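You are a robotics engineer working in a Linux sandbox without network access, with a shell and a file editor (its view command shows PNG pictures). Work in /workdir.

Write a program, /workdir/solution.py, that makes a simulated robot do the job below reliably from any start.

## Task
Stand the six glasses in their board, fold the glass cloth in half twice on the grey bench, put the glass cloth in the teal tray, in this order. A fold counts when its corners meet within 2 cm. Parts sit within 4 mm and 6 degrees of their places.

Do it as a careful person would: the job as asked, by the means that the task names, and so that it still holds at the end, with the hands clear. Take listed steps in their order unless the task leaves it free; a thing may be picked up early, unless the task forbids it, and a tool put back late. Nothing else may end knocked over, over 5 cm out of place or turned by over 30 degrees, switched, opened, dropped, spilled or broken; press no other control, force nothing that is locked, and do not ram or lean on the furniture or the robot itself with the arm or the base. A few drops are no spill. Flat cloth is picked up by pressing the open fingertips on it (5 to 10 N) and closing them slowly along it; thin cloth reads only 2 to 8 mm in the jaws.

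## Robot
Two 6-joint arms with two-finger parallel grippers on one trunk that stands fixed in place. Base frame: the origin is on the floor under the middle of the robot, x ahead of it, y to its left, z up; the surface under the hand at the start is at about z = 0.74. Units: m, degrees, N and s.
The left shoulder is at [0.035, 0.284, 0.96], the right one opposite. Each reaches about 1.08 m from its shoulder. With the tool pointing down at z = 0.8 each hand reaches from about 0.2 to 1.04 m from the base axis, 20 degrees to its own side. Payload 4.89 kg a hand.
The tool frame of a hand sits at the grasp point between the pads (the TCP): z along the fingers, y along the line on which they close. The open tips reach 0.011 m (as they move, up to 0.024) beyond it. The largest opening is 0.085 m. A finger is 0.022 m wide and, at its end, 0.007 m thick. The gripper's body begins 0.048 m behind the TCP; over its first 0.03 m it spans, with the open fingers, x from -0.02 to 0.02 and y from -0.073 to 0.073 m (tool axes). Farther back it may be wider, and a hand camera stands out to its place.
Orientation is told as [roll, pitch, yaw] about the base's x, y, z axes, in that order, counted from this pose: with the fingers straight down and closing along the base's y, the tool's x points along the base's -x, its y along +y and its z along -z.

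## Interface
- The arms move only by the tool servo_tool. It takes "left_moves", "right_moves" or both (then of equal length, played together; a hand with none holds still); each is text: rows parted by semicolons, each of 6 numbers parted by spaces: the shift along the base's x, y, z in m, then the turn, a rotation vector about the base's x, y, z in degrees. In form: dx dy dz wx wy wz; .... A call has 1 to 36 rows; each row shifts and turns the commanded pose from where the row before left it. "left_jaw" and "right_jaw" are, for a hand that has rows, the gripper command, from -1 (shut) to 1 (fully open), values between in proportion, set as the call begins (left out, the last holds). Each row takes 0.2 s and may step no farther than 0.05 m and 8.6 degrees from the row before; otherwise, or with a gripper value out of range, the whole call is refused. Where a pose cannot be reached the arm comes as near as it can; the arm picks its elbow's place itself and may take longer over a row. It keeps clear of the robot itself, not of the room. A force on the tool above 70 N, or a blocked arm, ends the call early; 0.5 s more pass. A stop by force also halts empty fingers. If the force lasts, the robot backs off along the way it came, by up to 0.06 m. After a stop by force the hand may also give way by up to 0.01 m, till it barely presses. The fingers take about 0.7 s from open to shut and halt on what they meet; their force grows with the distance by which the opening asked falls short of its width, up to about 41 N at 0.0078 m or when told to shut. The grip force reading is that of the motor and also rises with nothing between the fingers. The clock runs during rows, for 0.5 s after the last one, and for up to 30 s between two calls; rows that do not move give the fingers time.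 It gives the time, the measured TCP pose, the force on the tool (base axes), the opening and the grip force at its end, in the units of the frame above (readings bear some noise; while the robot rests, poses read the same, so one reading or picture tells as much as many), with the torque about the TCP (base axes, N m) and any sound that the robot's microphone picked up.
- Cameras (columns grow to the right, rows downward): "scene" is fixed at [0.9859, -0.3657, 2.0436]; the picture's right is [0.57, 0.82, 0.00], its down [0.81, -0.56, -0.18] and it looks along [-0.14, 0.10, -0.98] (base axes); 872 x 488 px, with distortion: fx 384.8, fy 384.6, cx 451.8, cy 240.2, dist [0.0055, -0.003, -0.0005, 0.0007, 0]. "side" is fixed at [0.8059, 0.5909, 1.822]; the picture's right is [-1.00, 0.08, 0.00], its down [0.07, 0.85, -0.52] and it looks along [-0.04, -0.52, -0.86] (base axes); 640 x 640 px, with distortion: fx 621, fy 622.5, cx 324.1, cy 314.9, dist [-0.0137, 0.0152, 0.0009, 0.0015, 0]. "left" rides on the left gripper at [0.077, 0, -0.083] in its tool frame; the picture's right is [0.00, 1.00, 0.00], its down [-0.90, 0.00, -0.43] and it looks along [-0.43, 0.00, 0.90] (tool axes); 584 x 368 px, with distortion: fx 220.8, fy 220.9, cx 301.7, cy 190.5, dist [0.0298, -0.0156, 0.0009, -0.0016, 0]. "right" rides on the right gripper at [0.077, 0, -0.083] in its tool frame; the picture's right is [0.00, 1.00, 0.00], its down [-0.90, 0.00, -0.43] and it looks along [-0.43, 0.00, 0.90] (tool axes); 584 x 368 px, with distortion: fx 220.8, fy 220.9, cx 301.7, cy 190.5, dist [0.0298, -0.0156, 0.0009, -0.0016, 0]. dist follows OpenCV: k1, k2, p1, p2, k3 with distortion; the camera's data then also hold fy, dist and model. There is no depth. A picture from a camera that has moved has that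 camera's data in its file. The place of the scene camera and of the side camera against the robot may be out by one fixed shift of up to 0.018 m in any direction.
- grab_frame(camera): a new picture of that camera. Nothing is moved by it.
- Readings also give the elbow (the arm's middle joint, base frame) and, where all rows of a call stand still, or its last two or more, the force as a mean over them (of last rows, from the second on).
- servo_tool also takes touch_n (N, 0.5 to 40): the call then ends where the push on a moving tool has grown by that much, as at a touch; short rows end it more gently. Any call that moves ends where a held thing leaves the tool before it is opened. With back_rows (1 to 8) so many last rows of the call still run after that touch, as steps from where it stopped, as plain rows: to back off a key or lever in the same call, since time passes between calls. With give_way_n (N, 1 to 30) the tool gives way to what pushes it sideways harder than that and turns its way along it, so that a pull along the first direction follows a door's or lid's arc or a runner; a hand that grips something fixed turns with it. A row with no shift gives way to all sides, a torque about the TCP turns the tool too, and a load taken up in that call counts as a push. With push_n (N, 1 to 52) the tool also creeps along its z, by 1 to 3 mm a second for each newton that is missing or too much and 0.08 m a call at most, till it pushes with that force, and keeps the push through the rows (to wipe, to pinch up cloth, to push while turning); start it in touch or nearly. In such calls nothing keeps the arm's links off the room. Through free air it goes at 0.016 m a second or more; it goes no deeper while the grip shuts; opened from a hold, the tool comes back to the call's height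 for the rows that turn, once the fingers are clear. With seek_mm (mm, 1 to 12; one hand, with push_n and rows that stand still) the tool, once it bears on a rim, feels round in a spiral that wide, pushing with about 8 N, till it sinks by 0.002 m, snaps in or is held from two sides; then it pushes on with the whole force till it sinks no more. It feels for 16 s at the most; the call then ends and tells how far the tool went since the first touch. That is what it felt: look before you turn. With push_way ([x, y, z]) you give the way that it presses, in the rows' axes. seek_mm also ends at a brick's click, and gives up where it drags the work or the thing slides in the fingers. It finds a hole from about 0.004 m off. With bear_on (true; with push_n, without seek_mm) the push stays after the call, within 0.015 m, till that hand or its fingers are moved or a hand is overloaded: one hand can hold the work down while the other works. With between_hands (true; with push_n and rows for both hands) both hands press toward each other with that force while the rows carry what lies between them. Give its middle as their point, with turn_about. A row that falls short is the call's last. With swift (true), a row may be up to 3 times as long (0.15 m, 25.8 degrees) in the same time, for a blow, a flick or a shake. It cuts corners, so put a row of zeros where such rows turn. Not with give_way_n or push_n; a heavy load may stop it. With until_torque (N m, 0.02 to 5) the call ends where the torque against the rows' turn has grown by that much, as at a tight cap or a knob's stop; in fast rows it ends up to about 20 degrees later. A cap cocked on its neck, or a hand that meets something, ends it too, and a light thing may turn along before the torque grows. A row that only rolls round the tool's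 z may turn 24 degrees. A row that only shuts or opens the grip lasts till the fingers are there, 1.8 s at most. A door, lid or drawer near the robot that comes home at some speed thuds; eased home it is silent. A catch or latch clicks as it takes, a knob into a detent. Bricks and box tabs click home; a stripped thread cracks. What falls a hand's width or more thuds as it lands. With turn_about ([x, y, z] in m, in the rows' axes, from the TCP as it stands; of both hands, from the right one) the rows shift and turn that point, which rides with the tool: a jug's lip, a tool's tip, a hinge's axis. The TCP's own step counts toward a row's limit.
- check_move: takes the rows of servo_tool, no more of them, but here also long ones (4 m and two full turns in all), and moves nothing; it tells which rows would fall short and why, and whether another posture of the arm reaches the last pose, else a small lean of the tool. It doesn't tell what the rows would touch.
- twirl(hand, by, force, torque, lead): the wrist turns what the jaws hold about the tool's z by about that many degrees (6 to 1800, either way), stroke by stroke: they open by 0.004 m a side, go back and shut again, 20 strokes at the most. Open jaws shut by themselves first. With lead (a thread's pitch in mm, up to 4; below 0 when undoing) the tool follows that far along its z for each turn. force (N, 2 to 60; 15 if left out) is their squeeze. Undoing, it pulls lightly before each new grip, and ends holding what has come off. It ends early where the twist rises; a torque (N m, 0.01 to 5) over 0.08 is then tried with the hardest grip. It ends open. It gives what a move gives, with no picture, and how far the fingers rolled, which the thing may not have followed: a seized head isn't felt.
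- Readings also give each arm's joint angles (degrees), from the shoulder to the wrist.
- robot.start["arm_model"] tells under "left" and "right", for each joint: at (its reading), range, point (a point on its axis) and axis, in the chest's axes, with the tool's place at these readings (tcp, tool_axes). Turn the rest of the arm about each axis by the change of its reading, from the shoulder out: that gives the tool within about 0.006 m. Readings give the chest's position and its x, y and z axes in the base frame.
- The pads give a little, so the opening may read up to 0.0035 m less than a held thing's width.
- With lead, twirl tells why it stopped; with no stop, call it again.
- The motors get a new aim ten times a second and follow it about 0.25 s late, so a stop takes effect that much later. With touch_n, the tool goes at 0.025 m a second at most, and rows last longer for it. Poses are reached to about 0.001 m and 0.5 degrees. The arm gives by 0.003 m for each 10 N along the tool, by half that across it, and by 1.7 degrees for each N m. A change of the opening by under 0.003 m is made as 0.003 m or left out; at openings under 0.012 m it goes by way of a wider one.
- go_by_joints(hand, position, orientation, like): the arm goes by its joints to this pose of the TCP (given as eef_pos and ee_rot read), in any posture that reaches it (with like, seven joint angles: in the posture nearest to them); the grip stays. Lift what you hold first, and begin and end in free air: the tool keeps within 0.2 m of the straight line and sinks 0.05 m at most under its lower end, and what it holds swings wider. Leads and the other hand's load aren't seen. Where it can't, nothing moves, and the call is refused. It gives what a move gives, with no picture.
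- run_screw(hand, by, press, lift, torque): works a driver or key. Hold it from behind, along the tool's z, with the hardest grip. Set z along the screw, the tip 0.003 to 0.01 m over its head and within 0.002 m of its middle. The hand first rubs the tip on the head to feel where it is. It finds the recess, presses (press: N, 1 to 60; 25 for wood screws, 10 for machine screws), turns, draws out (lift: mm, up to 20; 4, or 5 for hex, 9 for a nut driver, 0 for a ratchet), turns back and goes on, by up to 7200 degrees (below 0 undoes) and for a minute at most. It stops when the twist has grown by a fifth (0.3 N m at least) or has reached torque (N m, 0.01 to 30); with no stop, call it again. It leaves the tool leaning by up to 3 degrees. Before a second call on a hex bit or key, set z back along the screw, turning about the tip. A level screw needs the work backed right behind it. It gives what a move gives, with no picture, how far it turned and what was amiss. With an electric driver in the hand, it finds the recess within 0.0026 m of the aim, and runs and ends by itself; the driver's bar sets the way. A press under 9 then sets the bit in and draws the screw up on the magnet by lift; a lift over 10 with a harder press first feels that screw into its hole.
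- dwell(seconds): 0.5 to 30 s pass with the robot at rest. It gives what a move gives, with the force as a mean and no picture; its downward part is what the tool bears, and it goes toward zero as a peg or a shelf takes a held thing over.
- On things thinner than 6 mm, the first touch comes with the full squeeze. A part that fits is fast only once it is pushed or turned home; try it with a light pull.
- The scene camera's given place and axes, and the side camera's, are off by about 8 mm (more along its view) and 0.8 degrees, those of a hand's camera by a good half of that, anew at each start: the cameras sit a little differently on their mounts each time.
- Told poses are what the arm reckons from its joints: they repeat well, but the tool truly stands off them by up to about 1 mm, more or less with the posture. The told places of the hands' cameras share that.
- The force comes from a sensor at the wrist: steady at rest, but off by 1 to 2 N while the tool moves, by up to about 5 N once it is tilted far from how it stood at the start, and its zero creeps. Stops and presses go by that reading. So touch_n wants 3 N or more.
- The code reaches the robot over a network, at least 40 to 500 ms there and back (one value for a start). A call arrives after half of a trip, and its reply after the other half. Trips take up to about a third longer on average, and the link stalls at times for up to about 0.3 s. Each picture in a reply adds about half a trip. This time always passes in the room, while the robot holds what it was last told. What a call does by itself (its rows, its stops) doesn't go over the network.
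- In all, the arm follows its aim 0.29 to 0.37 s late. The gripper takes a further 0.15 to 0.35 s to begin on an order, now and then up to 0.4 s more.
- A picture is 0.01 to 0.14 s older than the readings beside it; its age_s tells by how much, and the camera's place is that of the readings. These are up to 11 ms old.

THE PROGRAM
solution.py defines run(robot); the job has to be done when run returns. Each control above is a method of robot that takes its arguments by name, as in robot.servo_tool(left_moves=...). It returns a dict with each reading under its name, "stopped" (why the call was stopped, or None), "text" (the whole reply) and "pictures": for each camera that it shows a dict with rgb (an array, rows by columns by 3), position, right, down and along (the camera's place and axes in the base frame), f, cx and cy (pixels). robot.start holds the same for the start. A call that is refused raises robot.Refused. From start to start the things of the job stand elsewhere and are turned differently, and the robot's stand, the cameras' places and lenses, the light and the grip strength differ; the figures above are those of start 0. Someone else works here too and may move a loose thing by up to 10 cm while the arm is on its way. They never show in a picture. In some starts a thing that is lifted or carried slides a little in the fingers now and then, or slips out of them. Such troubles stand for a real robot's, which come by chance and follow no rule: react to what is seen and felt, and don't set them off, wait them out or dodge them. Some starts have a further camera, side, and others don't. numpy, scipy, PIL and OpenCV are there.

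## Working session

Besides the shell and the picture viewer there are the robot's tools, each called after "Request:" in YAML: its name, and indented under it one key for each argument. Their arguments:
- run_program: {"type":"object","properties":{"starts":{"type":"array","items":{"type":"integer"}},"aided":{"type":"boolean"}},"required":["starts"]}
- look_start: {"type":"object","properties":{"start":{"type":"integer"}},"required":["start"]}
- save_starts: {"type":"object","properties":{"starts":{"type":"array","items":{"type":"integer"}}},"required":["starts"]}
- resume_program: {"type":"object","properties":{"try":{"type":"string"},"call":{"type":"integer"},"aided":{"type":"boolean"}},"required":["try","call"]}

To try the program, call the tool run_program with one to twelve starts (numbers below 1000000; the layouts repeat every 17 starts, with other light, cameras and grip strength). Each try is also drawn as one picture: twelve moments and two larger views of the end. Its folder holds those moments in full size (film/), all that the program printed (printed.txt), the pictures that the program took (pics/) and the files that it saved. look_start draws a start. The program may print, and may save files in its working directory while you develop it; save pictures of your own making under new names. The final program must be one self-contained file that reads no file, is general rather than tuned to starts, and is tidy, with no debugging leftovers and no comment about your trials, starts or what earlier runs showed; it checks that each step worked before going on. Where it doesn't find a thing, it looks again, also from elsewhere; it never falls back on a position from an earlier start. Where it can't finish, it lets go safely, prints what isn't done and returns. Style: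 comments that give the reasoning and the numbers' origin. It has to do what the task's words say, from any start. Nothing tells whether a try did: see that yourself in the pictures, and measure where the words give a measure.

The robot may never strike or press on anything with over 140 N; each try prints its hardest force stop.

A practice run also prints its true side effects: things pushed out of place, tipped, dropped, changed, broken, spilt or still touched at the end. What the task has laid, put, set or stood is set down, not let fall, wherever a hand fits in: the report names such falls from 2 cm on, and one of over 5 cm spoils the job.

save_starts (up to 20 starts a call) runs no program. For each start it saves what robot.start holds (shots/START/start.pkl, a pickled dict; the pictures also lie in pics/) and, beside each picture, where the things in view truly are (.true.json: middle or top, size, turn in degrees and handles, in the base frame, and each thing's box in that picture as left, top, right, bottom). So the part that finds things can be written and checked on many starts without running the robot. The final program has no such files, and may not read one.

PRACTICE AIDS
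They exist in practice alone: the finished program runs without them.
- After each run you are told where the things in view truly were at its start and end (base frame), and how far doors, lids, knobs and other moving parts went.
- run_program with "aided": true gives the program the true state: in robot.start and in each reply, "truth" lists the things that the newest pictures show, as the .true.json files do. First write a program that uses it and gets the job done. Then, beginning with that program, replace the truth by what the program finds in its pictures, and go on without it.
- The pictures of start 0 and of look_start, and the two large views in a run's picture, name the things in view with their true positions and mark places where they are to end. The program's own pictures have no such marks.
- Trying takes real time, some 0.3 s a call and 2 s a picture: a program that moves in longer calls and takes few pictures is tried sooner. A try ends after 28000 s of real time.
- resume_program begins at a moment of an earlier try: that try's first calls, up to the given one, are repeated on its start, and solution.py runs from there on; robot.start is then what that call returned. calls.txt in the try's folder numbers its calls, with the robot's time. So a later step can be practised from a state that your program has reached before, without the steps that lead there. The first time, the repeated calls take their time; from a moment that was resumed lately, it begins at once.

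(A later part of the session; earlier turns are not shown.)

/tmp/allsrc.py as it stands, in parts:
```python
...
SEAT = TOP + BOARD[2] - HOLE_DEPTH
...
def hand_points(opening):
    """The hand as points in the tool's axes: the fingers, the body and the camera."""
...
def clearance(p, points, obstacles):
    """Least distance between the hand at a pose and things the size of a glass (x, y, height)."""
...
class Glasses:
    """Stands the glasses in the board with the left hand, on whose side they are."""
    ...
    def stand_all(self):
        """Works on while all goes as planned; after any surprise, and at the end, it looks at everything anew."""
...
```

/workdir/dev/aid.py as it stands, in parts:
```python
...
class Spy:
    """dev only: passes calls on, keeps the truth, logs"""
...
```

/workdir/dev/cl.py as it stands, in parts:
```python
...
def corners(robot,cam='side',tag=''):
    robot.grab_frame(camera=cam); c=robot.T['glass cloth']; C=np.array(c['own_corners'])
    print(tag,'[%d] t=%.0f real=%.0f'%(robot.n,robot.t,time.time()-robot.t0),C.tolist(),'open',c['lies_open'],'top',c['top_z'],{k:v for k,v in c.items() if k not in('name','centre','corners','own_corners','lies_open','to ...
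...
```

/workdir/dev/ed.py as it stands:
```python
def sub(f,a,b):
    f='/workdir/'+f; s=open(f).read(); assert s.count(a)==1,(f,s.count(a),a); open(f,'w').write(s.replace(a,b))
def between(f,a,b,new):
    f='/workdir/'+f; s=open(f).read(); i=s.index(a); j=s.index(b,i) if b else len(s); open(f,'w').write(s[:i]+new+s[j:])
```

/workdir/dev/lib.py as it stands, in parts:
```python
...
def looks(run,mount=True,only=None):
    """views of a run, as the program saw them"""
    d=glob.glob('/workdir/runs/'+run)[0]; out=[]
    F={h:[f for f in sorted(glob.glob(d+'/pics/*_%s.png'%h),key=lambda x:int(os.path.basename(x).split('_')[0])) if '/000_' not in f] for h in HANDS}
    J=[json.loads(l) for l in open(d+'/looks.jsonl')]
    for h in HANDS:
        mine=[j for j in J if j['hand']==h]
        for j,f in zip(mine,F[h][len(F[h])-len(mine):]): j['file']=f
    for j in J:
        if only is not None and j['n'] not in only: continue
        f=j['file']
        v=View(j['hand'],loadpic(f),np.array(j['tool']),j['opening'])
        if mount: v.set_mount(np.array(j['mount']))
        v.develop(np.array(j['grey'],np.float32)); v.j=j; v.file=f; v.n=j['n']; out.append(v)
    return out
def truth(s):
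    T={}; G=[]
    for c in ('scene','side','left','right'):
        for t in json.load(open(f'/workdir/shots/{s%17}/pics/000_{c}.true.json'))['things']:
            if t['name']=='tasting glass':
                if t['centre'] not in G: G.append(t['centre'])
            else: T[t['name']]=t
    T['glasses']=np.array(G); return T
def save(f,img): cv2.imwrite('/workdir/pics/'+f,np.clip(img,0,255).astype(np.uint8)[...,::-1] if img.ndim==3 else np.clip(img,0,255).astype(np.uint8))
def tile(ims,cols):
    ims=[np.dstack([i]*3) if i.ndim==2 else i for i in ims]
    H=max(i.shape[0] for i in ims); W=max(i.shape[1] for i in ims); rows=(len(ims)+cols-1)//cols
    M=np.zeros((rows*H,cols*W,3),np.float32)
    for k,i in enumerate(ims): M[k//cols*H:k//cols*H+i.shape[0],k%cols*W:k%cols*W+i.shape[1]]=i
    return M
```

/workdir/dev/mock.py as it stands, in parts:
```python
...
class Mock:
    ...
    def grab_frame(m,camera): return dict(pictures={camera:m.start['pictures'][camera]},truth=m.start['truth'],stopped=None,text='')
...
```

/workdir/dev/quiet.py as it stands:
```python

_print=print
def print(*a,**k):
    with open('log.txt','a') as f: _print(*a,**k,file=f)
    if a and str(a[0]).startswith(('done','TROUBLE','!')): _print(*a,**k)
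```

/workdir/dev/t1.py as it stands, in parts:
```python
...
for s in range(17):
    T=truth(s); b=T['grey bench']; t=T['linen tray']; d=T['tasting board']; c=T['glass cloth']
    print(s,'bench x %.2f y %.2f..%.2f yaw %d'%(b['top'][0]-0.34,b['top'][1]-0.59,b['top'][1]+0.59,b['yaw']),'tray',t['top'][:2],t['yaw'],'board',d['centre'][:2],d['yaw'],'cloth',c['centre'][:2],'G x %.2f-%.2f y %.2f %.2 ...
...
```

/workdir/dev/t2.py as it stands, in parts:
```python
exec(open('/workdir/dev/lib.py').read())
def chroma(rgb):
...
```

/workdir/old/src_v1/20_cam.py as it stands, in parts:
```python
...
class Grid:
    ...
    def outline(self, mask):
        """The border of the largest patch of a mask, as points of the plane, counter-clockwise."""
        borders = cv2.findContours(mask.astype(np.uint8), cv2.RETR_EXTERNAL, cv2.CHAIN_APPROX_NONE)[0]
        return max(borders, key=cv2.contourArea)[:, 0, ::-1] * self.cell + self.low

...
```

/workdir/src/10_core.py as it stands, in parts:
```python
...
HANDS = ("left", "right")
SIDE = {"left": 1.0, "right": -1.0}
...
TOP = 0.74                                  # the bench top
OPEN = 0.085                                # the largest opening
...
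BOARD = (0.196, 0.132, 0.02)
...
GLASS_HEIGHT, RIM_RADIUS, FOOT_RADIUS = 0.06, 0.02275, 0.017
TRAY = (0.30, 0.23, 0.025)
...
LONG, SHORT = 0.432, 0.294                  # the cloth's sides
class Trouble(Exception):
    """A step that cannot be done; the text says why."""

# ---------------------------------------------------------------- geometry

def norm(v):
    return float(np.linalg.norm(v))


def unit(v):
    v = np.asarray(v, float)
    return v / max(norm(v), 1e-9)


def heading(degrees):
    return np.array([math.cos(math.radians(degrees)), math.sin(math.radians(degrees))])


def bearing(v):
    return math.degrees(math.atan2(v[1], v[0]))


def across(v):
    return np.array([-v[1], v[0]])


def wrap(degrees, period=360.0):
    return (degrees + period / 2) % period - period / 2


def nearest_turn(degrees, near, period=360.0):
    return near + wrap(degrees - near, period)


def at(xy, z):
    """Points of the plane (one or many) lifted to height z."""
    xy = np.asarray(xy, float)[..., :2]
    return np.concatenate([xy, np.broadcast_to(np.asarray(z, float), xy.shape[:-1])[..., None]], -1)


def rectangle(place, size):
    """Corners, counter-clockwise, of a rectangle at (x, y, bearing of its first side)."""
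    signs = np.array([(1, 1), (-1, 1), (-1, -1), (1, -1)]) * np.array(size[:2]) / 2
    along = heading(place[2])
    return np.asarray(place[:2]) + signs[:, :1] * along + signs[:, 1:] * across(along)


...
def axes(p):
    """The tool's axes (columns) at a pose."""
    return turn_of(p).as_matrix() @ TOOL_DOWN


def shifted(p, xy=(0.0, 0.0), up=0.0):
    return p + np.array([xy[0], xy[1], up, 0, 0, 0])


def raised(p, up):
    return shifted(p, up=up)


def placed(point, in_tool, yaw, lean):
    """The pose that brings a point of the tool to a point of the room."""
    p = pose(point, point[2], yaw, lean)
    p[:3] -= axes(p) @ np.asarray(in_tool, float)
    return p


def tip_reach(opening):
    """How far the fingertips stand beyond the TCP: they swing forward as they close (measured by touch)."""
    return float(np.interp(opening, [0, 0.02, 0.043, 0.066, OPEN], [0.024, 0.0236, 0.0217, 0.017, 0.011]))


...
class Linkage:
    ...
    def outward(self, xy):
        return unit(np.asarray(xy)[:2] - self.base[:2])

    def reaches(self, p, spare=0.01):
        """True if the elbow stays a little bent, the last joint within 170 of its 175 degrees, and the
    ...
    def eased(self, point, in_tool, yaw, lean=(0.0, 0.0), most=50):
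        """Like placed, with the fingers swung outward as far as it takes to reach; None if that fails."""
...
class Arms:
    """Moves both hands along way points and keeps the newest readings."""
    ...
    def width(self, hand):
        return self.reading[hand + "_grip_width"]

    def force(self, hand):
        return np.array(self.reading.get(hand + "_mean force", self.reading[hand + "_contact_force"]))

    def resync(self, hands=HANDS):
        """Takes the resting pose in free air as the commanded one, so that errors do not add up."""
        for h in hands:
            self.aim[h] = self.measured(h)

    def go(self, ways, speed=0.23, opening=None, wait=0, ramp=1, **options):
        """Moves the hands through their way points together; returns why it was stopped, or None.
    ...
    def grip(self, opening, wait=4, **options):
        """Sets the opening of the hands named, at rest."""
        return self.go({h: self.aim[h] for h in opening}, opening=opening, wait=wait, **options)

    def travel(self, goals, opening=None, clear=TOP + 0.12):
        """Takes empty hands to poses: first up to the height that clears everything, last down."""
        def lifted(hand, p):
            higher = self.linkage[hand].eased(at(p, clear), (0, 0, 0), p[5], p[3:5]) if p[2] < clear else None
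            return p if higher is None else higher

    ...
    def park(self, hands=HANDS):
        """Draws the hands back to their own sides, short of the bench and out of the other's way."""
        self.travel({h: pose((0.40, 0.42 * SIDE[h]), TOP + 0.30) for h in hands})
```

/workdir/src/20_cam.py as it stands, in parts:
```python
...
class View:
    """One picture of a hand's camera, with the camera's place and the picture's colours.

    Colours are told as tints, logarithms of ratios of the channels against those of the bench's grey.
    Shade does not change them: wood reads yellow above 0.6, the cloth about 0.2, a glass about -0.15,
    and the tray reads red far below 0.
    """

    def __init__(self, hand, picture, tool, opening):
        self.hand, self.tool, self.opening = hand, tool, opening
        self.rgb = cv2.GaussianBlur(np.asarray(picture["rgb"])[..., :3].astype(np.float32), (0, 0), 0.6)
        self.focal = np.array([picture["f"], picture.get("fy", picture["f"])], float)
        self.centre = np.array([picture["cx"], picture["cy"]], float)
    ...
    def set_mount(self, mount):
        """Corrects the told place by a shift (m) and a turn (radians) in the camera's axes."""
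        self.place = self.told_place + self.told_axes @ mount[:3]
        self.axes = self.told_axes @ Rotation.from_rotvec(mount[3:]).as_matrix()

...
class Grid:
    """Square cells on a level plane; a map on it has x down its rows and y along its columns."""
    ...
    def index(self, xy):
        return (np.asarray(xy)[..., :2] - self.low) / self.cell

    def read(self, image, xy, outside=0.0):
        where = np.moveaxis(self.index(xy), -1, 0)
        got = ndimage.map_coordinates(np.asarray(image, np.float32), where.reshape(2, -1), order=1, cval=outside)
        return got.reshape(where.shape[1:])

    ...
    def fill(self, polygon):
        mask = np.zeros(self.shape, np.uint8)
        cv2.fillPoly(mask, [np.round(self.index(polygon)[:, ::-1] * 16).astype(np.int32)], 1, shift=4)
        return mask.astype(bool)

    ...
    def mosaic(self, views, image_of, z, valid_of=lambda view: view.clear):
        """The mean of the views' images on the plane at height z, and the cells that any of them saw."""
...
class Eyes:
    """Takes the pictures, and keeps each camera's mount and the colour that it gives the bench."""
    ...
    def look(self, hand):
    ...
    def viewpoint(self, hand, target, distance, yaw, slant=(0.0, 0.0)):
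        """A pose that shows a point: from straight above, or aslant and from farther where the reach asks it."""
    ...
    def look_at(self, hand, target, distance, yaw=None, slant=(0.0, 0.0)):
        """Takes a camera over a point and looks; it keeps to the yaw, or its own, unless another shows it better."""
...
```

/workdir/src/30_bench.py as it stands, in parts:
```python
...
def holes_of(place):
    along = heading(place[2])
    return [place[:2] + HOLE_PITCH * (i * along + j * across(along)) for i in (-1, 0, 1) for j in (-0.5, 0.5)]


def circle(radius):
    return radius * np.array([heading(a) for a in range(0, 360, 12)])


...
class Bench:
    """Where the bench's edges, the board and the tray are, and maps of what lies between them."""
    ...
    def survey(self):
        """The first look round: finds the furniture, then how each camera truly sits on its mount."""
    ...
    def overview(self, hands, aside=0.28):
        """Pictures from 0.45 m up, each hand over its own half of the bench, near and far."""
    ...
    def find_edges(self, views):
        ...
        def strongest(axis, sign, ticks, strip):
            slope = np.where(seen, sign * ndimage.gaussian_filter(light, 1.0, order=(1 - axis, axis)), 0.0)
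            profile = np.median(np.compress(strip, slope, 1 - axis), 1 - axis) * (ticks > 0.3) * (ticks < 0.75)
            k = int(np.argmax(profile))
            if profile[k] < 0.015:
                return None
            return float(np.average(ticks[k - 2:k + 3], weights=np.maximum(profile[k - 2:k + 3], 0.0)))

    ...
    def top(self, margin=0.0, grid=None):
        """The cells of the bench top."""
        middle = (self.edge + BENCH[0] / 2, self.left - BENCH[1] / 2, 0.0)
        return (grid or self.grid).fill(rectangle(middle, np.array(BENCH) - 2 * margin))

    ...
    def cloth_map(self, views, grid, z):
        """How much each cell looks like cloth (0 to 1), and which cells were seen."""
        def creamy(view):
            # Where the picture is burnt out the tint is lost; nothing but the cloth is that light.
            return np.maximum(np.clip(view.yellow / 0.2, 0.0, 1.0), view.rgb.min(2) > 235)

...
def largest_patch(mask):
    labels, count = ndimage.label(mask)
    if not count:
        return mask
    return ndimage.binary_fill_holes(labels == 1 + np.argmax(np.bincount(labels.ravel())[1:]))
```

```bash
cd /workdir; cat > /tmp/e.py <<'E'
exec(open('/workdir/dev/ed.py').read())
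sub('src/20_cam.py','the cloth about 0.2,','the cloth about 0.12,')
sub('src/30_bench.py','np.maximum(np.clip(view.yellow / 0.2, 0.0, 1.0), view.rgb.min(2) > 235)','np.maximum(np.clip(view.yellow / 0.115, 0.0, 1.0), (view.rgb.max(2) > 248) & (view.light > 1.2))')
sub('src/30_bench.py','''            return float(np.average(ticks[k - 2:k + 3], weights=np.maximum(profile[k - 2:k + 3], 0.0)))''','''            # The light top bleeds into the dark floor by about 7 mm.
            return float(np.average(ticks[k - 2:k + 3], weights=np.maximum(profile[k - 2:k + 3], 0.0))) + 0.007 * sign''')
E
python3 /tmp/e.py
cat > src/50_sheet.py <<'E'


# ---------------------------------------------------------------- the cloth's shape

class Sheet:
    """The cloth as it lies, seen from above. `along` is its long way, `deep` its short way."""

    def __init__(self, bench, views, around, height=0.003):
        self.views, self.z = views, TOP + height
        self.grid = grid = Grid(np.asarray(around) - 0.36, np.asarray(around) + 0.36, 0.0015)
        likeness, seen = bench.cloth_map(views, grid, self.z)
        self.mask = largest_patch(ndimage.binary_opening(ndimage.gaussian_filter(likeness, 1.0) > 0.5))
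        self.area = self.mask.sum() * grid.cell ** 2
        if self.area < 0.004:
            raise Mishap("the cloth is not where it was expected")
        self.inside = grid.depth(self.mask)
        self.whole = seen[(self.inside < 0) & (self.inside > -0.006)].mean() > 0.95
        contours = cv2.findContours(self.mask.astype(np.uint8), cv2.RETR_EXTERNAL, cv2.CHAIN_APPROX_NONE)[0]
        self.outline = max(contours, key=len)[:, 0, ::-1] * grid.cell + grid.low
        middle, size, turn = cv2.minAreaRect((self.outline * 1000).astype(np.float32))
        self.middle, self.length = np.array(middle) / 1000, max(size) / 1000
        self.deep = heading(wrap(turn + 90 * (size[0] > size[1]), 180.0))       # away from the robot
        self.along = across(self.deep)

    def reach(self, starts, way):
        """How far it is from points to the outline in a direction; 0 for points that are off the cloth."""
        steps = np.arange(0.0, 0.5, 0.0005)
        depths = self.grid.read(self.inside, np.asarray(starts)[..., None, :] + steps[:, None] * way, -1.0)
        return steps[np.argmax(depths < 0, axis=-1)]

    def sides(self, way, marks, middle=None):
        """Where the outline lies before and behind the middle in a direction, at marks across that direction."""
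        starts = (self.middle if middle is None else middle) + np.asarray(marks)[:, None] * across(way)
        return -self.reach(starts, -way), self.reach(starts, way)

    def farthest(self, way):
        return self.outline[np.argmax(self.outline @ way)]

    def near(self, point, radius):
        return self.grid.xy[self.mask & (np.linalg.norm(self.grid.xy - point, axis=2) < radius)]

    def angle_at(self, tip, radius):
        return 360.0 * len(self.near(tip, radius)) * self.grid.cell ** 2 / (math.pi * radius ** 2)

    def hold_at(self, tip, margin=0.02):
        """The place nearest to a tip that has the margin of cloth all round, and the way from the tip to it."""
        inward = unit(self.near(tip, 0.06).mean(0) - tip)
        spots = tip + np.arange(0.026, 0.052, 0.001)[:, None] * inward
        return spots[np.argmax(np.minimum(self.grid.read(self.inside, spots), margin))], inward

    def corners(self):
        """Tips of the outline with how far each is from a right angle (degrees), the best first."""
        def angles(count):
            before, after = (np.roll(self.outline, k, axis=0) - self.outline for k in (count, -count))
            inward = self.grid.read(self.inside, self.outline + (before + after) / 3) > 0
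            cosine = np.sum(before * after, 1) / np.maximum(np.linalg.norm(before, axis=1) * np.linalg.norm(after, axis=1), 1e-9)
            return np.where(inward, np.degrees(np.arccos(np.clip(cosine, -1, 1))), 180.0)

        # Judged by arms of 2.5 and 5 cm; blur rounds the short ones.
        sharpness = (angles(15) + angles(30)) / 2
        found = []
        while sharpness.min() < 170 and len(found) < 8:
            tip = self.outline[np.argmin(sharpness)]
            k = np.argmin(sharpness)
            found.append(((abs(angles(15)[k] - 95) + abs(angles(30)[k] - 90)) / 2, tip))
            sharpness[np.linalg.norm(self.outline - tip, axis=1) < 0.05] = 180.0
        return sorted(found, key=lambda f: f[0])

    def long_edge(self):
        """Two square corners with a straight edge of the cloth's length between them, or None."""
        square = [tip for miss, tip in self.corners() if miss < 20]
        for a, b in sorted(itertools.combinations(square, 2), key=lambda pair: pair[0][0] + pair[1][0]):
            off_outline = np.abs(self.grid.read(self.inside, np.linspace(a, b, 30))).max()
            if abs(norm(a - b) - LONG) < 0.03 and off_outline < 0.025 and abs(unit(a - b)[1]) > 0.5:
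                return a, b
        return None

    def top_flap(self):
        """The long edge of the upper flap of a cloth that lies folded on its diagonal, or None.

        The flaps are two right triangles, which overlap in the middle. Their red lines run 22 degrees apart,
        and the lines seen in the overlap are those of the upper one.
        """
        ends = [self.farthest(np.array([0.0, side])) for side in (1.0, -1.0)]
        along, middle = unit(ends[0] - ends[1]), (ends[0] + ends[1]) / 2
        trailing = across(along)
        edges = []
        for side, far_end in zip((1.0, -1.0), ends[::-1]):
            half = self.outline[side * (self.outline - middle) @ along > 0.02]
            edges.append((half[np.argmax(half @ (trailing + 0.3 * side * along))], far_end))
        notch = (edges[0][0] + edges[1][0]) / 2 - 0.085 * trailing
        overlap = self.grid.fill(np.array([notch, middle + 0.16 * along + 0.03 * trailing, middle - 0.16 * along + 0.03 * trailing]))
        red = self.grid.mosaic(self.views, lambda v: v.red, self.z)[0]
        slope = ndimage.gaussian_filter(red, 1.3, order=(1, 0)) + 1j * ndimage.gaussian_filter(red, 1.3, order=(0, 1))
        # Four times the angle makes both sets of lines of a flap point the same way.
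        lines = np.sum((slope ** 4 / (np.abs(slope) ** 2 + 1e-12))[overlap & (self.inside > 0.01)])
        agreement = [math.cos(np.angle(lines) - 4 * math.radians(bearing(tip - end))) for tip, end in edges]
        tip, end = edges[int(np.argmax(agreement))]
        print("  flaps", np.round(edges, 3).tolist(), np.round(agreement, 2), "%.3f" % norm(tip - end), self.angle_at(tip, 0.05))  # DEV
        return (tip, end) if LONG - 0.07 < norm(tip - end) < LONG + 0.03 else None

    def middle_line(self):
        """If the cloth lies open: a point of its long middle line 3 cm inside each end. Else None.

        They are measured from the near edge, which trailed and so lies clean; the far one may be turned over.
        """
        marks = np.linspace(-0.19, 0.19, 20)
        near, far = self.sides(self.deep, marks)
        slope, offset = np.polyfit(marks, near, 1)
        deep = unit(self.deep - slope * self.along)
        line = self.middle + offset * self.deep + SHORT / 2 * deep
        right, left = self.sides(across(deep), np.linspace(-0.03, 0.13, 9), line)
        crooked = np.abs(near - offset - slope * marks).max()
        print("  flat? crooked %.3f depth %.3f..%.3f width" % (crooked, (far - near).min(), (far - near).max()), (left - right).round(3))  # DEV
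        if crooked > 0.008 or (far - near).min() < 0.2 or np.abs(left - right - LONG).max() > 0.016:
            return None
        spots = [line + (ends[1:3].mean() - 0.03 * side) * across(deep) for ends, side in ((left, 1), (right, -1))]
        return [spot + (SHORT / 2 + self.sides(deep, np.linspace(-0.012, 0.012, 7), spot)[0].mean()) * deep for spot in spots]

    def oversize(self, length, width):
        """How much longer and wider than a rectangle the cloth is at the most, or None if it is not about that."""
        near, far = self.sides(self.deep, np.linspace(-0.5, 0.5, 15) * (length - 0.04))
        right, left = self.sides(self.along, np.linspace(-0.5, 0.5, 9) * (width - 0.04))
        over = [left - right - length, far - near - width]
        if abs(np.median(over[0])) > 0.035 or abs(np.median(over[1])) > 0.035:
            return None
        print("  oversize", (1000 * over[0]).round(), (1000 * over[1]).round())  # DEV
        return over[0].max(), over[1].max()

    def centre(self):
        """The middle of a strip, from its ends and sides."""
        return (self.middle + np.mean(self.sides(self.along, np.linspace(-0.03, 0.03, 9))) * self.along
                + np.mean(self.sides(self.deep, np.linspace(-0.05, 0.05, 9))) * self.deep)
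E
cat > src/60_cloth.py <<'E'


# ---------------------------------------------------------------- the cloth

PINCH_OPENING = 0.035
PRESS = dict(push_n=8, push_way=[0, 0, -1])     # the task asks for 5 to 10 N
FINGERTIPS = (0.0, 0.0, tip_reach(0.0))
DIAGONAL = math.hypot(LONG, SHORT)


class Cloth:
    """Spreads the cloth, folds it twice and lays it in the tray.

    Cloth that is lowered onto the bench tucks its end under, and its layers slide on each other. So it is
    hung before the bench's near edge and drawn on over that edge, which leaves it flat and its layers even.
    Each step begins with a look and is chosen by the shape that lies there, so a mishap only costs steps.
    """

    def __init__(self, arms, eyes, bench):
        self.arms, self.eyes, self.bench = arms, eyes, bench
        self.holding = []
        self.laid_at = None
        self.open_side = np.array([0.0, -1.0])

    # ------------------------------------------------------------ the steps

    def fold_twice(self):
        """Works till a packet of a quarter of the cloth's size lies on the bench."""
        for turn in range(16):
            try:
                sheet = self.find()
                packet, strip = sheet.oversize(LONG / 2, SHORT / 2), sheet.oversize(LONG, SHORT / 2)
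                if packet:
                    return sheet
                elif strip:
                    self.fold_across(sheet)
                elif line := sheet.middle_line():
                    self.fold_along(line)
                elif edge := sheet.long_edge():
                    self.spread_by(sheet, edge)
                else:
                    self.fold_on_diagonal(sheet)
                    sheet = self.find()
                    if edge := sheet.top_flap():
                        self.spread_by(sheet, edge)
            except Mishap as mishap:
                print("!mishap", mishap)  # DEV
                self.set_down()
        raise Trouble("the cloth could not be folded")

    def fold_on_diagonal(self, sheet):
        """Hangs the cloth by a corner; its lowest point is then the opposite one. Lays it down by these two."""
        arms, edge = self.arms, self.bench.edge
        for _, tip in sheet.corners():
            spot, inward = sheet.hold_at(tip)
            yaw = wrap(bearing(inward), 180.0)
            if self.pinch_pose("right", spot, yaw) is not None:
                break
        else:
            raise Mishap("no corner of the cloth can be reached")
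        print("  corner", tip, spot, yaw)  # DEV
        arms.park(["left"])
        self.pinch({"right": (spot, yaw)}, sheet)
        backward = yaw - bearing(inward)
        # Drawn on aslant, 0.22 m up, the tail keeps between the board and the tray and its tip stays near the edge.
        start, end = np.array([edge - 0.05, 0.12]), np.array([edge + 0.33, -0.30])
        shifts = [np.array([0.0, y]) for y in np.arange(-0.04, 0.15, 0.02)]
        room = self.room()
        shift = max(shifts, key=lambda s: self.bench.grid.read(room, np.linspace(start, end, 20)[8:17] + s).min())
        start, end = start + shift, end + shift
        yaw = wrap(bearing(start - end) + backward)
        high = self.tips("right", sheet.middle, DIAGONAL + 0.01, yaw)
        self.carry({"right": [raised(arms.aim["right"], 0.08), high, self.tips("right", start, DIAGONAL + 0.01, yaw),
                              self.tips("right", start, 0.22, yaw)]}, 0.2)
        self.carry({"right": self.tips("right", end, 0.22, yaw)}, 0.16)
        self.dev("tail")  # DEV
        expected = end + 0.38 * unit(start - end)
        tail = Sheet(self.bench, [self.eyes.look_at("left", at(expected, TOP), 0.3, 0.0)], expected)
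        tip = tail.outline[np.argmax(np.linalg.norm(tail.outline - end, axis=1))]
        spot, inward = tail.hold_at(tip)
        print("  tail", tip, spot, tail.angle_at(tip, 0.05), norm(tip - end))  # DEV
        self.pinch({"left": (spot, nearest_turn(bearing(inward), -60.0))}, tail)
        # Across the weave the cloth gives by a few hundredths; the holds are 3 cm inside the corners.
        span = self.hang_taut({"left": -90.0, "right": wrap(90 + backward)}, DIAGONAL - 0.085, DIAGONAL)
        self.draw_on(span, LONG * SHORT / DIAGONAL, 0.035, DIAGONAL / 2)

    def spread_by(self, sheet, edge):
        """Hangs the cloth by the corners of a long edge and lays it down open."""
        self.pinch_pair([sheet.hold_at(tip, 0.022)[0] for tip in edge], sheet)
        span = self.hang_taut({"left": -90.0, "right": 90.0}, LONG - 0.09, LONG - 0.01)
        self.draw_on(span, SHORT - 0.02, 0.03, LONG / 2)

    def fold_along(self, line):
        """Lifts the open cloth by its long middle line, so that its halves hang together, and lays it down."""
        self.pinch_pair(line, self.sheet)
        self.carry({h: raised(self.arms.aim[h], SHORT / 2 + 0.02) for h in HANDS}, 0.15)
        self.draw_on(norm(line[0] - line[1]) + 0.002, SHORT / 2, 0.05, LONG / 2)

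    def fold_across(self, sheet):
        """Lifts the strip by its middle, turns it square to the bench's edge and lays it down."""
        self.arms.park(["left"])
        self.pinch({"right": (sheet.centre(), bearing(sheet.deep))}, sheet)
        self.carry({"right": raised(self.arms.aim["right"], LONG / 2 + 0.02)}, 0.15)
        self.draw_on(0.0, LONG / 2, 0.05, SHORT / 4 + 0.03, (-30.0, 0.0))

    def lay_in_tray(self, sheet):
        """Pinches all four layers near the loose corners, so that they keep together, and lays the packet in."""
        arms, bench = self.arms, self.bench
        lead = sheet.along * np.sign(-sheet.along[0])
        aside = across(lead) * np.sign(across(lead) @ self.open_side)
        spot = sheet.middle + (sheet.reach(sheet.middle, lead) - 0.048) * lead
        spot = spot + (sheet.reach(spot, aside) - 0.04) * aside
        yaw = nearest_turn(bearing(lead) - 90, 90.0)
        self.pinch({"right": (spot, yaw)}, sheet, 0.058, 0.004)
        hang = LONG / 2 - 0.042
        p = arms.aim["right"]
        self.carry({"right": [shifted(p, -0.06 * lead, 0.1), shifted(p, -0.1 * lead, hang + 0.06)]}, 0.15)
        self.dev("up")  # DEV
        way = heading(wrap(bench.tray[2], 180.0))
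        yaw = nearest_turn(bearing(way) - 90, -90.0)
        end = bench.tray[:2] + 0.067 * way + ((spot - sheet.middle) @ across(lead)) * across(way)
        track = [(-0.2, hang + 0.01, 0), (-0.136, hang - 0.016, 0), (-0.111, hang - 0.035, 0), (-0.05, 0.059, 40), (0.0, 0.008, 40)]
        poses = [self.tips("right", end + s * way, 0.011 + z, yaw, roll * way) for s, z, roll in track]
        self.carry({"right": [raised(poses[0], 0.04), poses[0]]}, 0.15)
        self.dev("ready")  # DEV
        self.carry({"right": poses[1:]}, 0.1, 1)
        self.dev("laid")  # DEV
        self.carry({"right": self.tips("right", end, 0.021, yaw)}, 0.1, 1)
        arms.grip({"right": 0.068}, wait=3)
        self.holding = []
        arms.go({"right": raised(arms.aim["right"], 0.08)}, speed=0.08)
        arms.resync()

    # ------------------------------------------------------------ seeing

    def find(self):
        """Looks at the cloth from straight above where it was laid, or else wherever it is."""
        arms, bench = self.arms, self.bench
        for distance in (0.3, 0.3, 0.36, 0.42):
            if self.laid_at is None:
                patch = largest_patch(bench.cloth_map(bench.overview(HANDS), bench.grid, TOP + 0.01)[0] > 0.5)
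                if patch.sum() * bench.grid.cell ** 2 < 0.004:
                    continue
                cells = bench.grid.xy[patch]
                self.laid_at = (cells.min(0) + cells.max(0)) / 2, np.ptp(cells[:, 1]) > 0.3
            (middle, wide), self.laid_at = self.laid_at, None
            if wide:
                # Each hand looks at the end that it will take, so that the errors of its arm cancel.
                arms.travel({h: self.eyes.viewpoint(h, at(middle + [0.0, 0.16 * SIDE[h]], TOP), distance, 0.0) for h in HANDS},
                            {h: OPEN for h in HANDS})
                views = [self.eyes.look(h) for h in HANDS]
            else:
                arms.park(["left"])
                views = [self.eyes.look_at("right", at(middle, TOP), distance, 0.0)]
            try:
                self.sheet = Sheet(bench, views, middle, 0.003 if wide else 0.007)
            except Mishap:
                continue
            self.dev("found")  # DEV
            if self.sheet.whole:
                return self.sheet
        raise Trouble("the cloth was not found on the bench")

    def has_moved(self, sheet):
        """True if the hands, about to pinch, see the cloth elsewhere than the sheet has it."""
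        grid = sheet.grid
        likeness, seen = self.bench.cloth_map(self.close_views, grid, sheet.z)
        return False

    def room(self):
        """The distance from each cell of the bench to its edge, the board or the tray."""
        bench = self.bench
        return bench.grid.depth(bench.top() & ~bench.grid.fill(rectangle(bench.board, BOARD))
                                & ~bench.grid.fill(rectangle(bench.tray, TRAY)))

    def lane(self, half_width, depth):
        """The y at which a lane from the near edge is free farthest, with most to spare; and how far that is."""
        grid, edge = self.bench.grid, self.bench.edge
        x, y = grid.xy[:, 0, 0], grid.xy[0, :, 1]
        free = x[np.argmax((self.room() < 0) & (x[:, None] > edge + 0.02), axis=0)] - edge
        runs = [ndimage.minimum_filter1d(free, round(2 * (half_width + spare) / grid.cell)) for spare in (0.005, 0.02, 0.04, 0.06)]
        score = sum(weight * np.minimum(run, depth + 0.05) for weight, run in zip((1.0, 0.4, 0.2, 0.1), runs))
        best = np.argmax(score - 0.03 * np.abs(y + 0.03))
        return y[best], runs[0][best]

    def is_clear(self, p, opening):
        """True if the hand keeps off the glasses, and its fingertips off the board and the tray."""
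        bench = self.bench
        tips = p[:3] + np.array([(0.0, side * (opening / 2 + 0.004), tip_reach(opening)) for side in (-1, 1)]) @ axes(p).T
        glasses = at(holes_of(bench.board), SEAT + GLASS_HEIGHT)
        return bench.grid.read(self.room(), tips).min() > 0.012 and clearance(p, hand_points(opening), glasses) > 0.006

    # ------------------------------------------------------------ handling

    def tips(self, hand, xy, height, yaw, lean=(0.0, 0.0)):
        """The pose with the shut fingertips so high over a point of the bench."""
        p = self.arms.linkage[hand].eased(at(xy, TOP + height), FINGERTIPS, yaw, lean)
        if p is None:
            raise Mishap("the %s hand does not reach %s" % (hand, np.round(xy, 2)))
        return p

    def pinch_pose(self, hand, spot, yaw, opening=PINCH_OPENING, height=0.0):
        """The pose just over a pinch, pitched if need be but with both fingertips level; or None."""
        linkage = self.arms.linkage[hand]
        for pitch in (0, -8, 8, -16, 16, -24, 24):
            z = TOP + height + 0.003 + 0.011 * abs(math.sin(math.radians(pitch)))
            p = placed(at(spot, z), (0, 0, tip_reach(opening)), yaw, pitch * heading(yaw))
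            if linkage.reaches(p) and linkage.reaches(raised(p, 0.08)) and self.is_clear(p, opening):
                return p
        return None

    def pinch(self, spots, sheet, opening=PINCH_OPENING, height=0.0):
        """Presses the open fingertips on the cloth and shuts them; spots maps a hand to a place and a yaw."""
        arms = self.arms
        poses = {h: self.pinch_pose(h, *spot, opening, height) for h, spot in spots.items()}
        if any(p is None for p in poses.values()):
            raise Mishap("there is no room to pinch the cloth")
        arms.travel({h: raised(p, 0.04) for h, p in poses.items()}, {h: opening for h in poses})
        for _ in range(3):
            arms.go({h: raised(p, 0.008) for h, p in poses.items()}, speed=0.1, opening={h: opening for h in poses}, wait=1)
            arms.go(poses, ramp=0, touch_n=6)
            for _ in range(3):
                arms.go({h: arms.aim[h] for h in poses}, wait=4, **PRESS)
                if min(arms.force(h)[2] for h in poses) > 5.6:
                    break
            arms.grip({h: 0.0 for h in poses}, wait=1, **PRESS)
            print("  pinch", [(h, round(arms.width(h), 4), round(arms.force(h)[2], 1)) for h in poses])  # DEV
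            self.holding += [h for h in poses if self.holds(h)]
            poses = {h: p for h, p in poses.items() if not self.holds(h)}
            if not poses:
                return
        raise Mishap("the pinch missed")

    def pinch_pair(self, spots, sheet):
        """Pinches two places with the jaws shutting across the line between them, the cameras outward."""
        right, left = sorted(spots, key=lambda spot: spot[1])
        self.pinch({"left": (left, bearing(right - left)), "right": (right, bearing(left - right))}, sheet)

    def holds(self, hand):
        """Shut on nothing the fingers read under 1 mm; on one doubled layer 1.5 mm and more."""
        return self.arms.width(hand) > 0.0012

    def carry(self, ways, speed, ramp=3):
        stopped = self.arms.go(ways, speed=speed, ramp=ramp, wait=2)
        if stopped or not all(self.holds(h) for h in self.holding):
            raise Mishap(stopped or "the cloth slipped from the fingers")

    def fingertips(self, hand):
        p = self.arms.aim[hand]
        return p[:3] + axes(p) @ FINGERTIPS

    def hang_taut(self, yaws, least, most):
        """Lifts the cloth clear with both hands and parts them till it pulls; gives how far apart they are."""
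        arms = self.arms
        span = min(norm(self.fingertips("left") - self.fingertips("right")), most - 0.03)
        y = self.lane(most / 2, SHORT)[0]

        def apart(span):
            return {h: self.tips(h, (self.bench.edge + 0.1, y + SIDE[h] * span / 2), 0.33, yaws[h]) for h in HANDS}

        def pull():
            return (arms.force("right")[1] - arms.force("left")[1]) / 2

        self.carry({h: [raised(arms.aim[h], 0.06), p] for h, p in apart(span - 0.015).items()}, 0.18)
        slack = pull()
        while span < most + 0.008:
            self.carry(apart(span), 0.1, 0)
            print("  span %.3f pull %.1f" % (span, pull() - slack))  # DEV
            if pull() - slack > 1.5:
                break
            span += 0.008
        self.dev("taut")  # DEV
        if not least < span < most:
            raise Mishap("the hands do not hold the corners that they should")
        return span - 0.002 * (pull() - slack)

    def draw_on(self, span, hang, margin, half_width, lean=(0.0, 0.0)):
        """Hangs what the hands hold before the bench, draws it on till its end is a margin inside, and lets go."""
        arms, edge = self.arms, self.bench.edge
        y, free = self.lane(half_width, hang + margin)
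        yaws = {h: 90.0 * np.sign(arms.aim[h][5]) if span else 90.0 for h in self.holding}
        low = 0.008 + 0.00015 * norm(lean)       # a leaning hand's lower finger needs the room

        def poses(depth, height):
            return {h: self.tips(h, (edge + depth, y + SIDE[h] * span / 2), height, yaws[h], lean) for h in yaws}

        def through(*places):
            return {h: [poses(*place)[h] for place in places] for h in yaws}

        depth = min(hang + margin, free - 0.01)
        while depth > 0.1 and not all(self.is_clear(p, PINCH_OPENING) for p in poses(depth + 0.01, low).values()):
            depth -= 0.005
        print("  lane y %.3f free %.3f depth %.3f of %.3f" % (y, free, depth, hang + margin))  # DEV
        height = min(self.fingertips(h)[2] for h in yaws) - TOP
        self.carry(through((-0.045, height)), 0.15)
        self.carry(through((-0.045, 0.025)), 0.15)
        way = [(depth, low)]
        lacking = hang + margin - depth
        if lacking > 0.005:
            # Where the board is in the way, lifting draws the end in: 3.7 cm at the height that clears the glasses.
            way = [(depth - 0.03, 0.02), (depth + max(0.0, lacking - 0.037), min(0.085, 0.035 + 1.35 * lacking))] + way
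        self.carry(through(*way), 0.12, 2)
        self.dev("drawn")  # DEV
        self.let_go(0.01)
        self.laid_at = np.array([edge + (margin + depth) / 2, y]), span > 0

    def let_go(self, forward):
        """Opens a little and withdraws, first forward, which tips the pinched ridge over the way it was drawn."""
        arms = self.arms
        hands, self.holding = self.holding, []
        arms.grip({h: 0.022 for h in hands}, wait=2)
        arms.go({h: [shifted(arms.aim[h], (forward, 0.0), 0.004), shifted(arms.aim[h], (forward, 0.0), 0.004) - np.r_[0.09 * axes(arms.aim[h])[:, 2], 0, 0, 0]]
                 for h in hands}, speed=0.1, wait=1)
        arms.resync(hands)

    def set_down(self):
        """After a mishap: piles what is still held on a free place, with the held corners laid out to the sides."""
        arms, edge = self.arms, self.bench.edge
        self.holding = [h for h in self.holding if self.holds(h)]
        self.laid_at = None
        if self.holding:
            arms.park([h for h in HANDS if h not in self.holding])
            y = self.lane(0.22, 0.28)[0]
            ways = {}
            for h in self.holding:
                yaw, side = 90.0 * np.sign(arms.aim[h][5]), SIDE[h] * (len(self.holding) == 2)
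                up = self.tips(h, self.fingertips(h)[:2], 0.5, arms.aim[h][5])
                ways[h] = [up] + [self.tips(h, (edge + 0.15, y + offset), height, yaw) for offset, height in
                                  ((0.08 * side, 0.5), (0.08 * side, 0.18), (0.19 * SIDE[h], 0.01))]
            arms.go(ways, speed=0.18, ramp=3)
            self.let_go(0.0)
E
python3 - <<'E'
exec(open('/workdir/dev/ed.py').read())
sub('src/10_core.py','''# ---------------------------------------------------------------- geometry''','''class Mishap(Exception):
    """A step with the cloth that went wrong and can be tried anew."""


# ---------------------------------------------------------------- geometry''')
sub('src/10_core.py','''        def lifted(hand, p):''','''        if not goals:
            return

        def lifted(hand, p):''')
E
cat > dev/mkstate.py <<'E'
"""collects the survey's results of earlier runs, for resumed runs"""
import glob,json,re,os,sys
S={}
for run in sys.argv[1:]:
    d='/workdir/runs/'+run; J=[json.loads(l) for l in open(d+'/looks.jsonl')]; L=open(d+'/log.txt').read()
    cal={m[0]:[float(x) for x in m[1].split()] for m in re.findall(r'calibrated (\w+) \[([^\]]*)\]',L)}
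    e=re.search(r'^(0\.\d+) (0\.\d+) ',L,re.M); old=int(run[:3])<=41
    b=[t for t in J[-1]['truth'] if t['name']=='tasting board'][0]
    S[run]=dict(mount={h:[j for j in J if j['hand']==h][-1]['mount'] if h=='left' else cal[h][3:] for h in('left','right')},grey={h:[j for j in J if j['hand']==h][-1]['grey'] for h in('left','right')},
        board=b['centre'][:2]+[b['yaw']],tray=cal['right'][:3],edge=float(e[1])+0.007*old,left=float(e[2])-0.007*old)
open('/workdir/dev/state.py','w').write('STATE='+repr(S)+'\n')
E
python3 dev/mkstate.py 040_start4 040_start12 040_start15 041_start1 041_start2 041_start3 041_start7 039_start10
cat > dev/cdev.py <<'E'

def spread_of(C): return 1000*max(norm(C[i]-C[j]) for i in range(4) for j in range(i))
def _dev(self,tag,cam='scene'):
    r=self.arms.robot
    if tag!='found': r.grab_frame(camera=cam)
    c=r.T['glass cloth']; C=np.array(c['own_corners']); extra={k:v for k,v in c.items() if k not in('name','centre','corners','own_corners','lies_open','top_z','box')}
    if spread_of(C)<80:
        D=np.round((C-C.mean(0))*1000).astype(int); txt='x%s y%s z%s 3D %.0f 2D %.0f at %s'%(D[:,0],D[:,1],D[:,2],spread_of(C),spread_of(C[:,:2]),C.mean(0).round(3))
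    elif norm(C[0]-C[3])<0.05 or norm(C[0]-C[1])<0.05:
        k=[(0,3),(1,2)] if norm(C[0]-C[3])<0.05 else [(0,1),(3,2)]
        txt='gaps '+' '.join(str(np.round(1000*(C[a]-C[b])*np.sign(C[a,2]-C[b,2]+1e-9)).astype(int))+'@'+str(C[a,:2]) for a,b in k)
    else: txt=str(C.tolist())
    print('[%d t=%.0f real=%.0f] %s'%(r.n,r.t,time.time()-r.t0,tag),txt,'open',c['lies_open'],'top',c['top_z'],extra or '')
Cloth.dev=_dev
def setup(robot):
    """survey, or the state of the run that is resumed"""
    robot=Spy(robot); A=Arms(robot); E=Eyes(A); B=Bench(A,E)
    if robot.t<1: B.survey(); print(B.edge,B.left,robot.t); return robot,A,E,B,False
    robot.grab_frame(camera='scene'); t=robot.T['linen tray']['top']
    s=min(STATE.values(),key=lambda s:norm(np.array(s['tray'][:2])-t[:2]))
    E.mount={h:np.array(m) for h,m in s['mount'].items()}; E.grey={h:np.array(m,np.float32) for h,m in s['grey'].items()}
    B.board,B.tray,B.edge,B.left=np.array(s['board']),np.array(s['tray']),s['edge'],s['left']
    return robot,A,E,B,True
E
cat > dev/x.py <<'E'
def run(robot):
    robot,A,E,B,resumed=setup(robot)
    try:
        if not resumed: Glasses(A,E,B).stand_all(); print('GLASSES',robot.n)
        C=Cloth(A,E,B); sheet=C.fold_twice(); C.lay_in_tray(sheet); C.dev('END'); E.look_at('right',at(B.tray,TOP),0.3,0.0)
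    except (Trouble,Mishap) as e: print('TROUBLE',e)
    print('done',robot.n,robot.t)
E
cat > dev/b.sh <<'E'
#!/bin/bash
cd /workdir; bash dev/build.sh dev/quiet.py dev/aid.py dev/state.py dev/cdev.py ${1:-dev/x.py}
E
bash dev/b.sh; tail -1 runs/040_start12/calls.txt; cd /tmp; cat > /tmp/a.py <<'E'
exec(open('/workdir/dev/lib.py').read())
exec(open('/workdir/dev/state.py').read())
import time
ims=[]
for r,s in STATE.items():
    V=looks(r,only=[3]); 
    for v in V: v.set_mount(np.array(s['mount'][v.hand]))
    B=Bench(None,None); B.board,B.tray,B.edge,B.left=np.array(s['board']),np.array(s['tray']),s['edge'],s['left']
    T=truth(int(r.split('start')[1])); t0=time.time()
    sh=Sheet(B,V,np.array(T['glass cloth']['centre'][:2]),0.007); cs=sh.corners(); 
    img=np.dstack([sh.grid.mosaic(V,lambda v:v.rgb[...,k],sh.z)[0] for k in range(3)]).astype(np.float32).copy()
    for p in sh.grid.index(sh.outline).astype(int): img[p[0],p[1]]=(0,255,0)
    for k,(m,tip) in enumerate(cs[:3]):
        cv2.putText(img,'%d:%.0f'%(k,m),tuple(sh.grid.index(tip).astype(int)[::-1].tolist()),0,0.45,(255,255,0)); cv2.circle(img,tuple(sh.grid.index(sh.hold_at(tip)[0]).astype(int)[::-1].tolist()),3,(0,0,255),-1)
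    for c in T['glass cloth']['own_corners']: cv2.circle(img,tuple(sh.grid.index(np.array(c)).astype(int)[::-1].tolist()),3,(255,0,0),1)
    C=Cloth(None,None,B); print(r,sh.whole,'%.2f s'%(time.time()-t0),[np.round(C.lane(w,d),3).tolist() for w,d in ((0.26,0.278),(0.216,0.304),(0.216,0.2),(0.104,0.266))])
    ims.append(img[100:380,100:380])
save('m.png',tile(ims,4))
E
python3 /tmp/a.py
```

```text
114 184.0 s grab_frame
040_start4 True 0.15 s [[-0.054, 0.276], [-0.05, 0.684], [-0.058, 0.684], [-0.03, 0.684]]
040_start12 True 0.13 s [[-0.082, 0.384], [-0.082, 0.684], [-0.03, 0.368], [-0.03, 0.684]]
040_start15 False 0.13 s [[0.182, 0.346], [0.138, 0.346], [0.138, 0.346], [0.026, 0.686]]
041_start1 True 0.13 s [[-0.03, 0.32], [-0.03, 0.32], [-0.03, 0.32], [-0.03, 0.32]]
041_start2 True 0.13 s [[0.174, 0.276], [0.13, 0.276], [0.13, 0.276], [0.018, 0.684]]
041_start3 False 0.12 s [[0.046, 0.393], [0.046, 0.685], [0.006, 0.401], [-0.03, 0.685]]
041_start7 True 0.14 s [[0.066, 0.324], [0.022, 0.336], [0.022, 0.336], [-0.03, 0.684]]
039_start10 True 0.13 s [[-0.03, 0.328], [-0.03, 0.328], [-0.03, 0.328], [-0.03, 0.328]]
```

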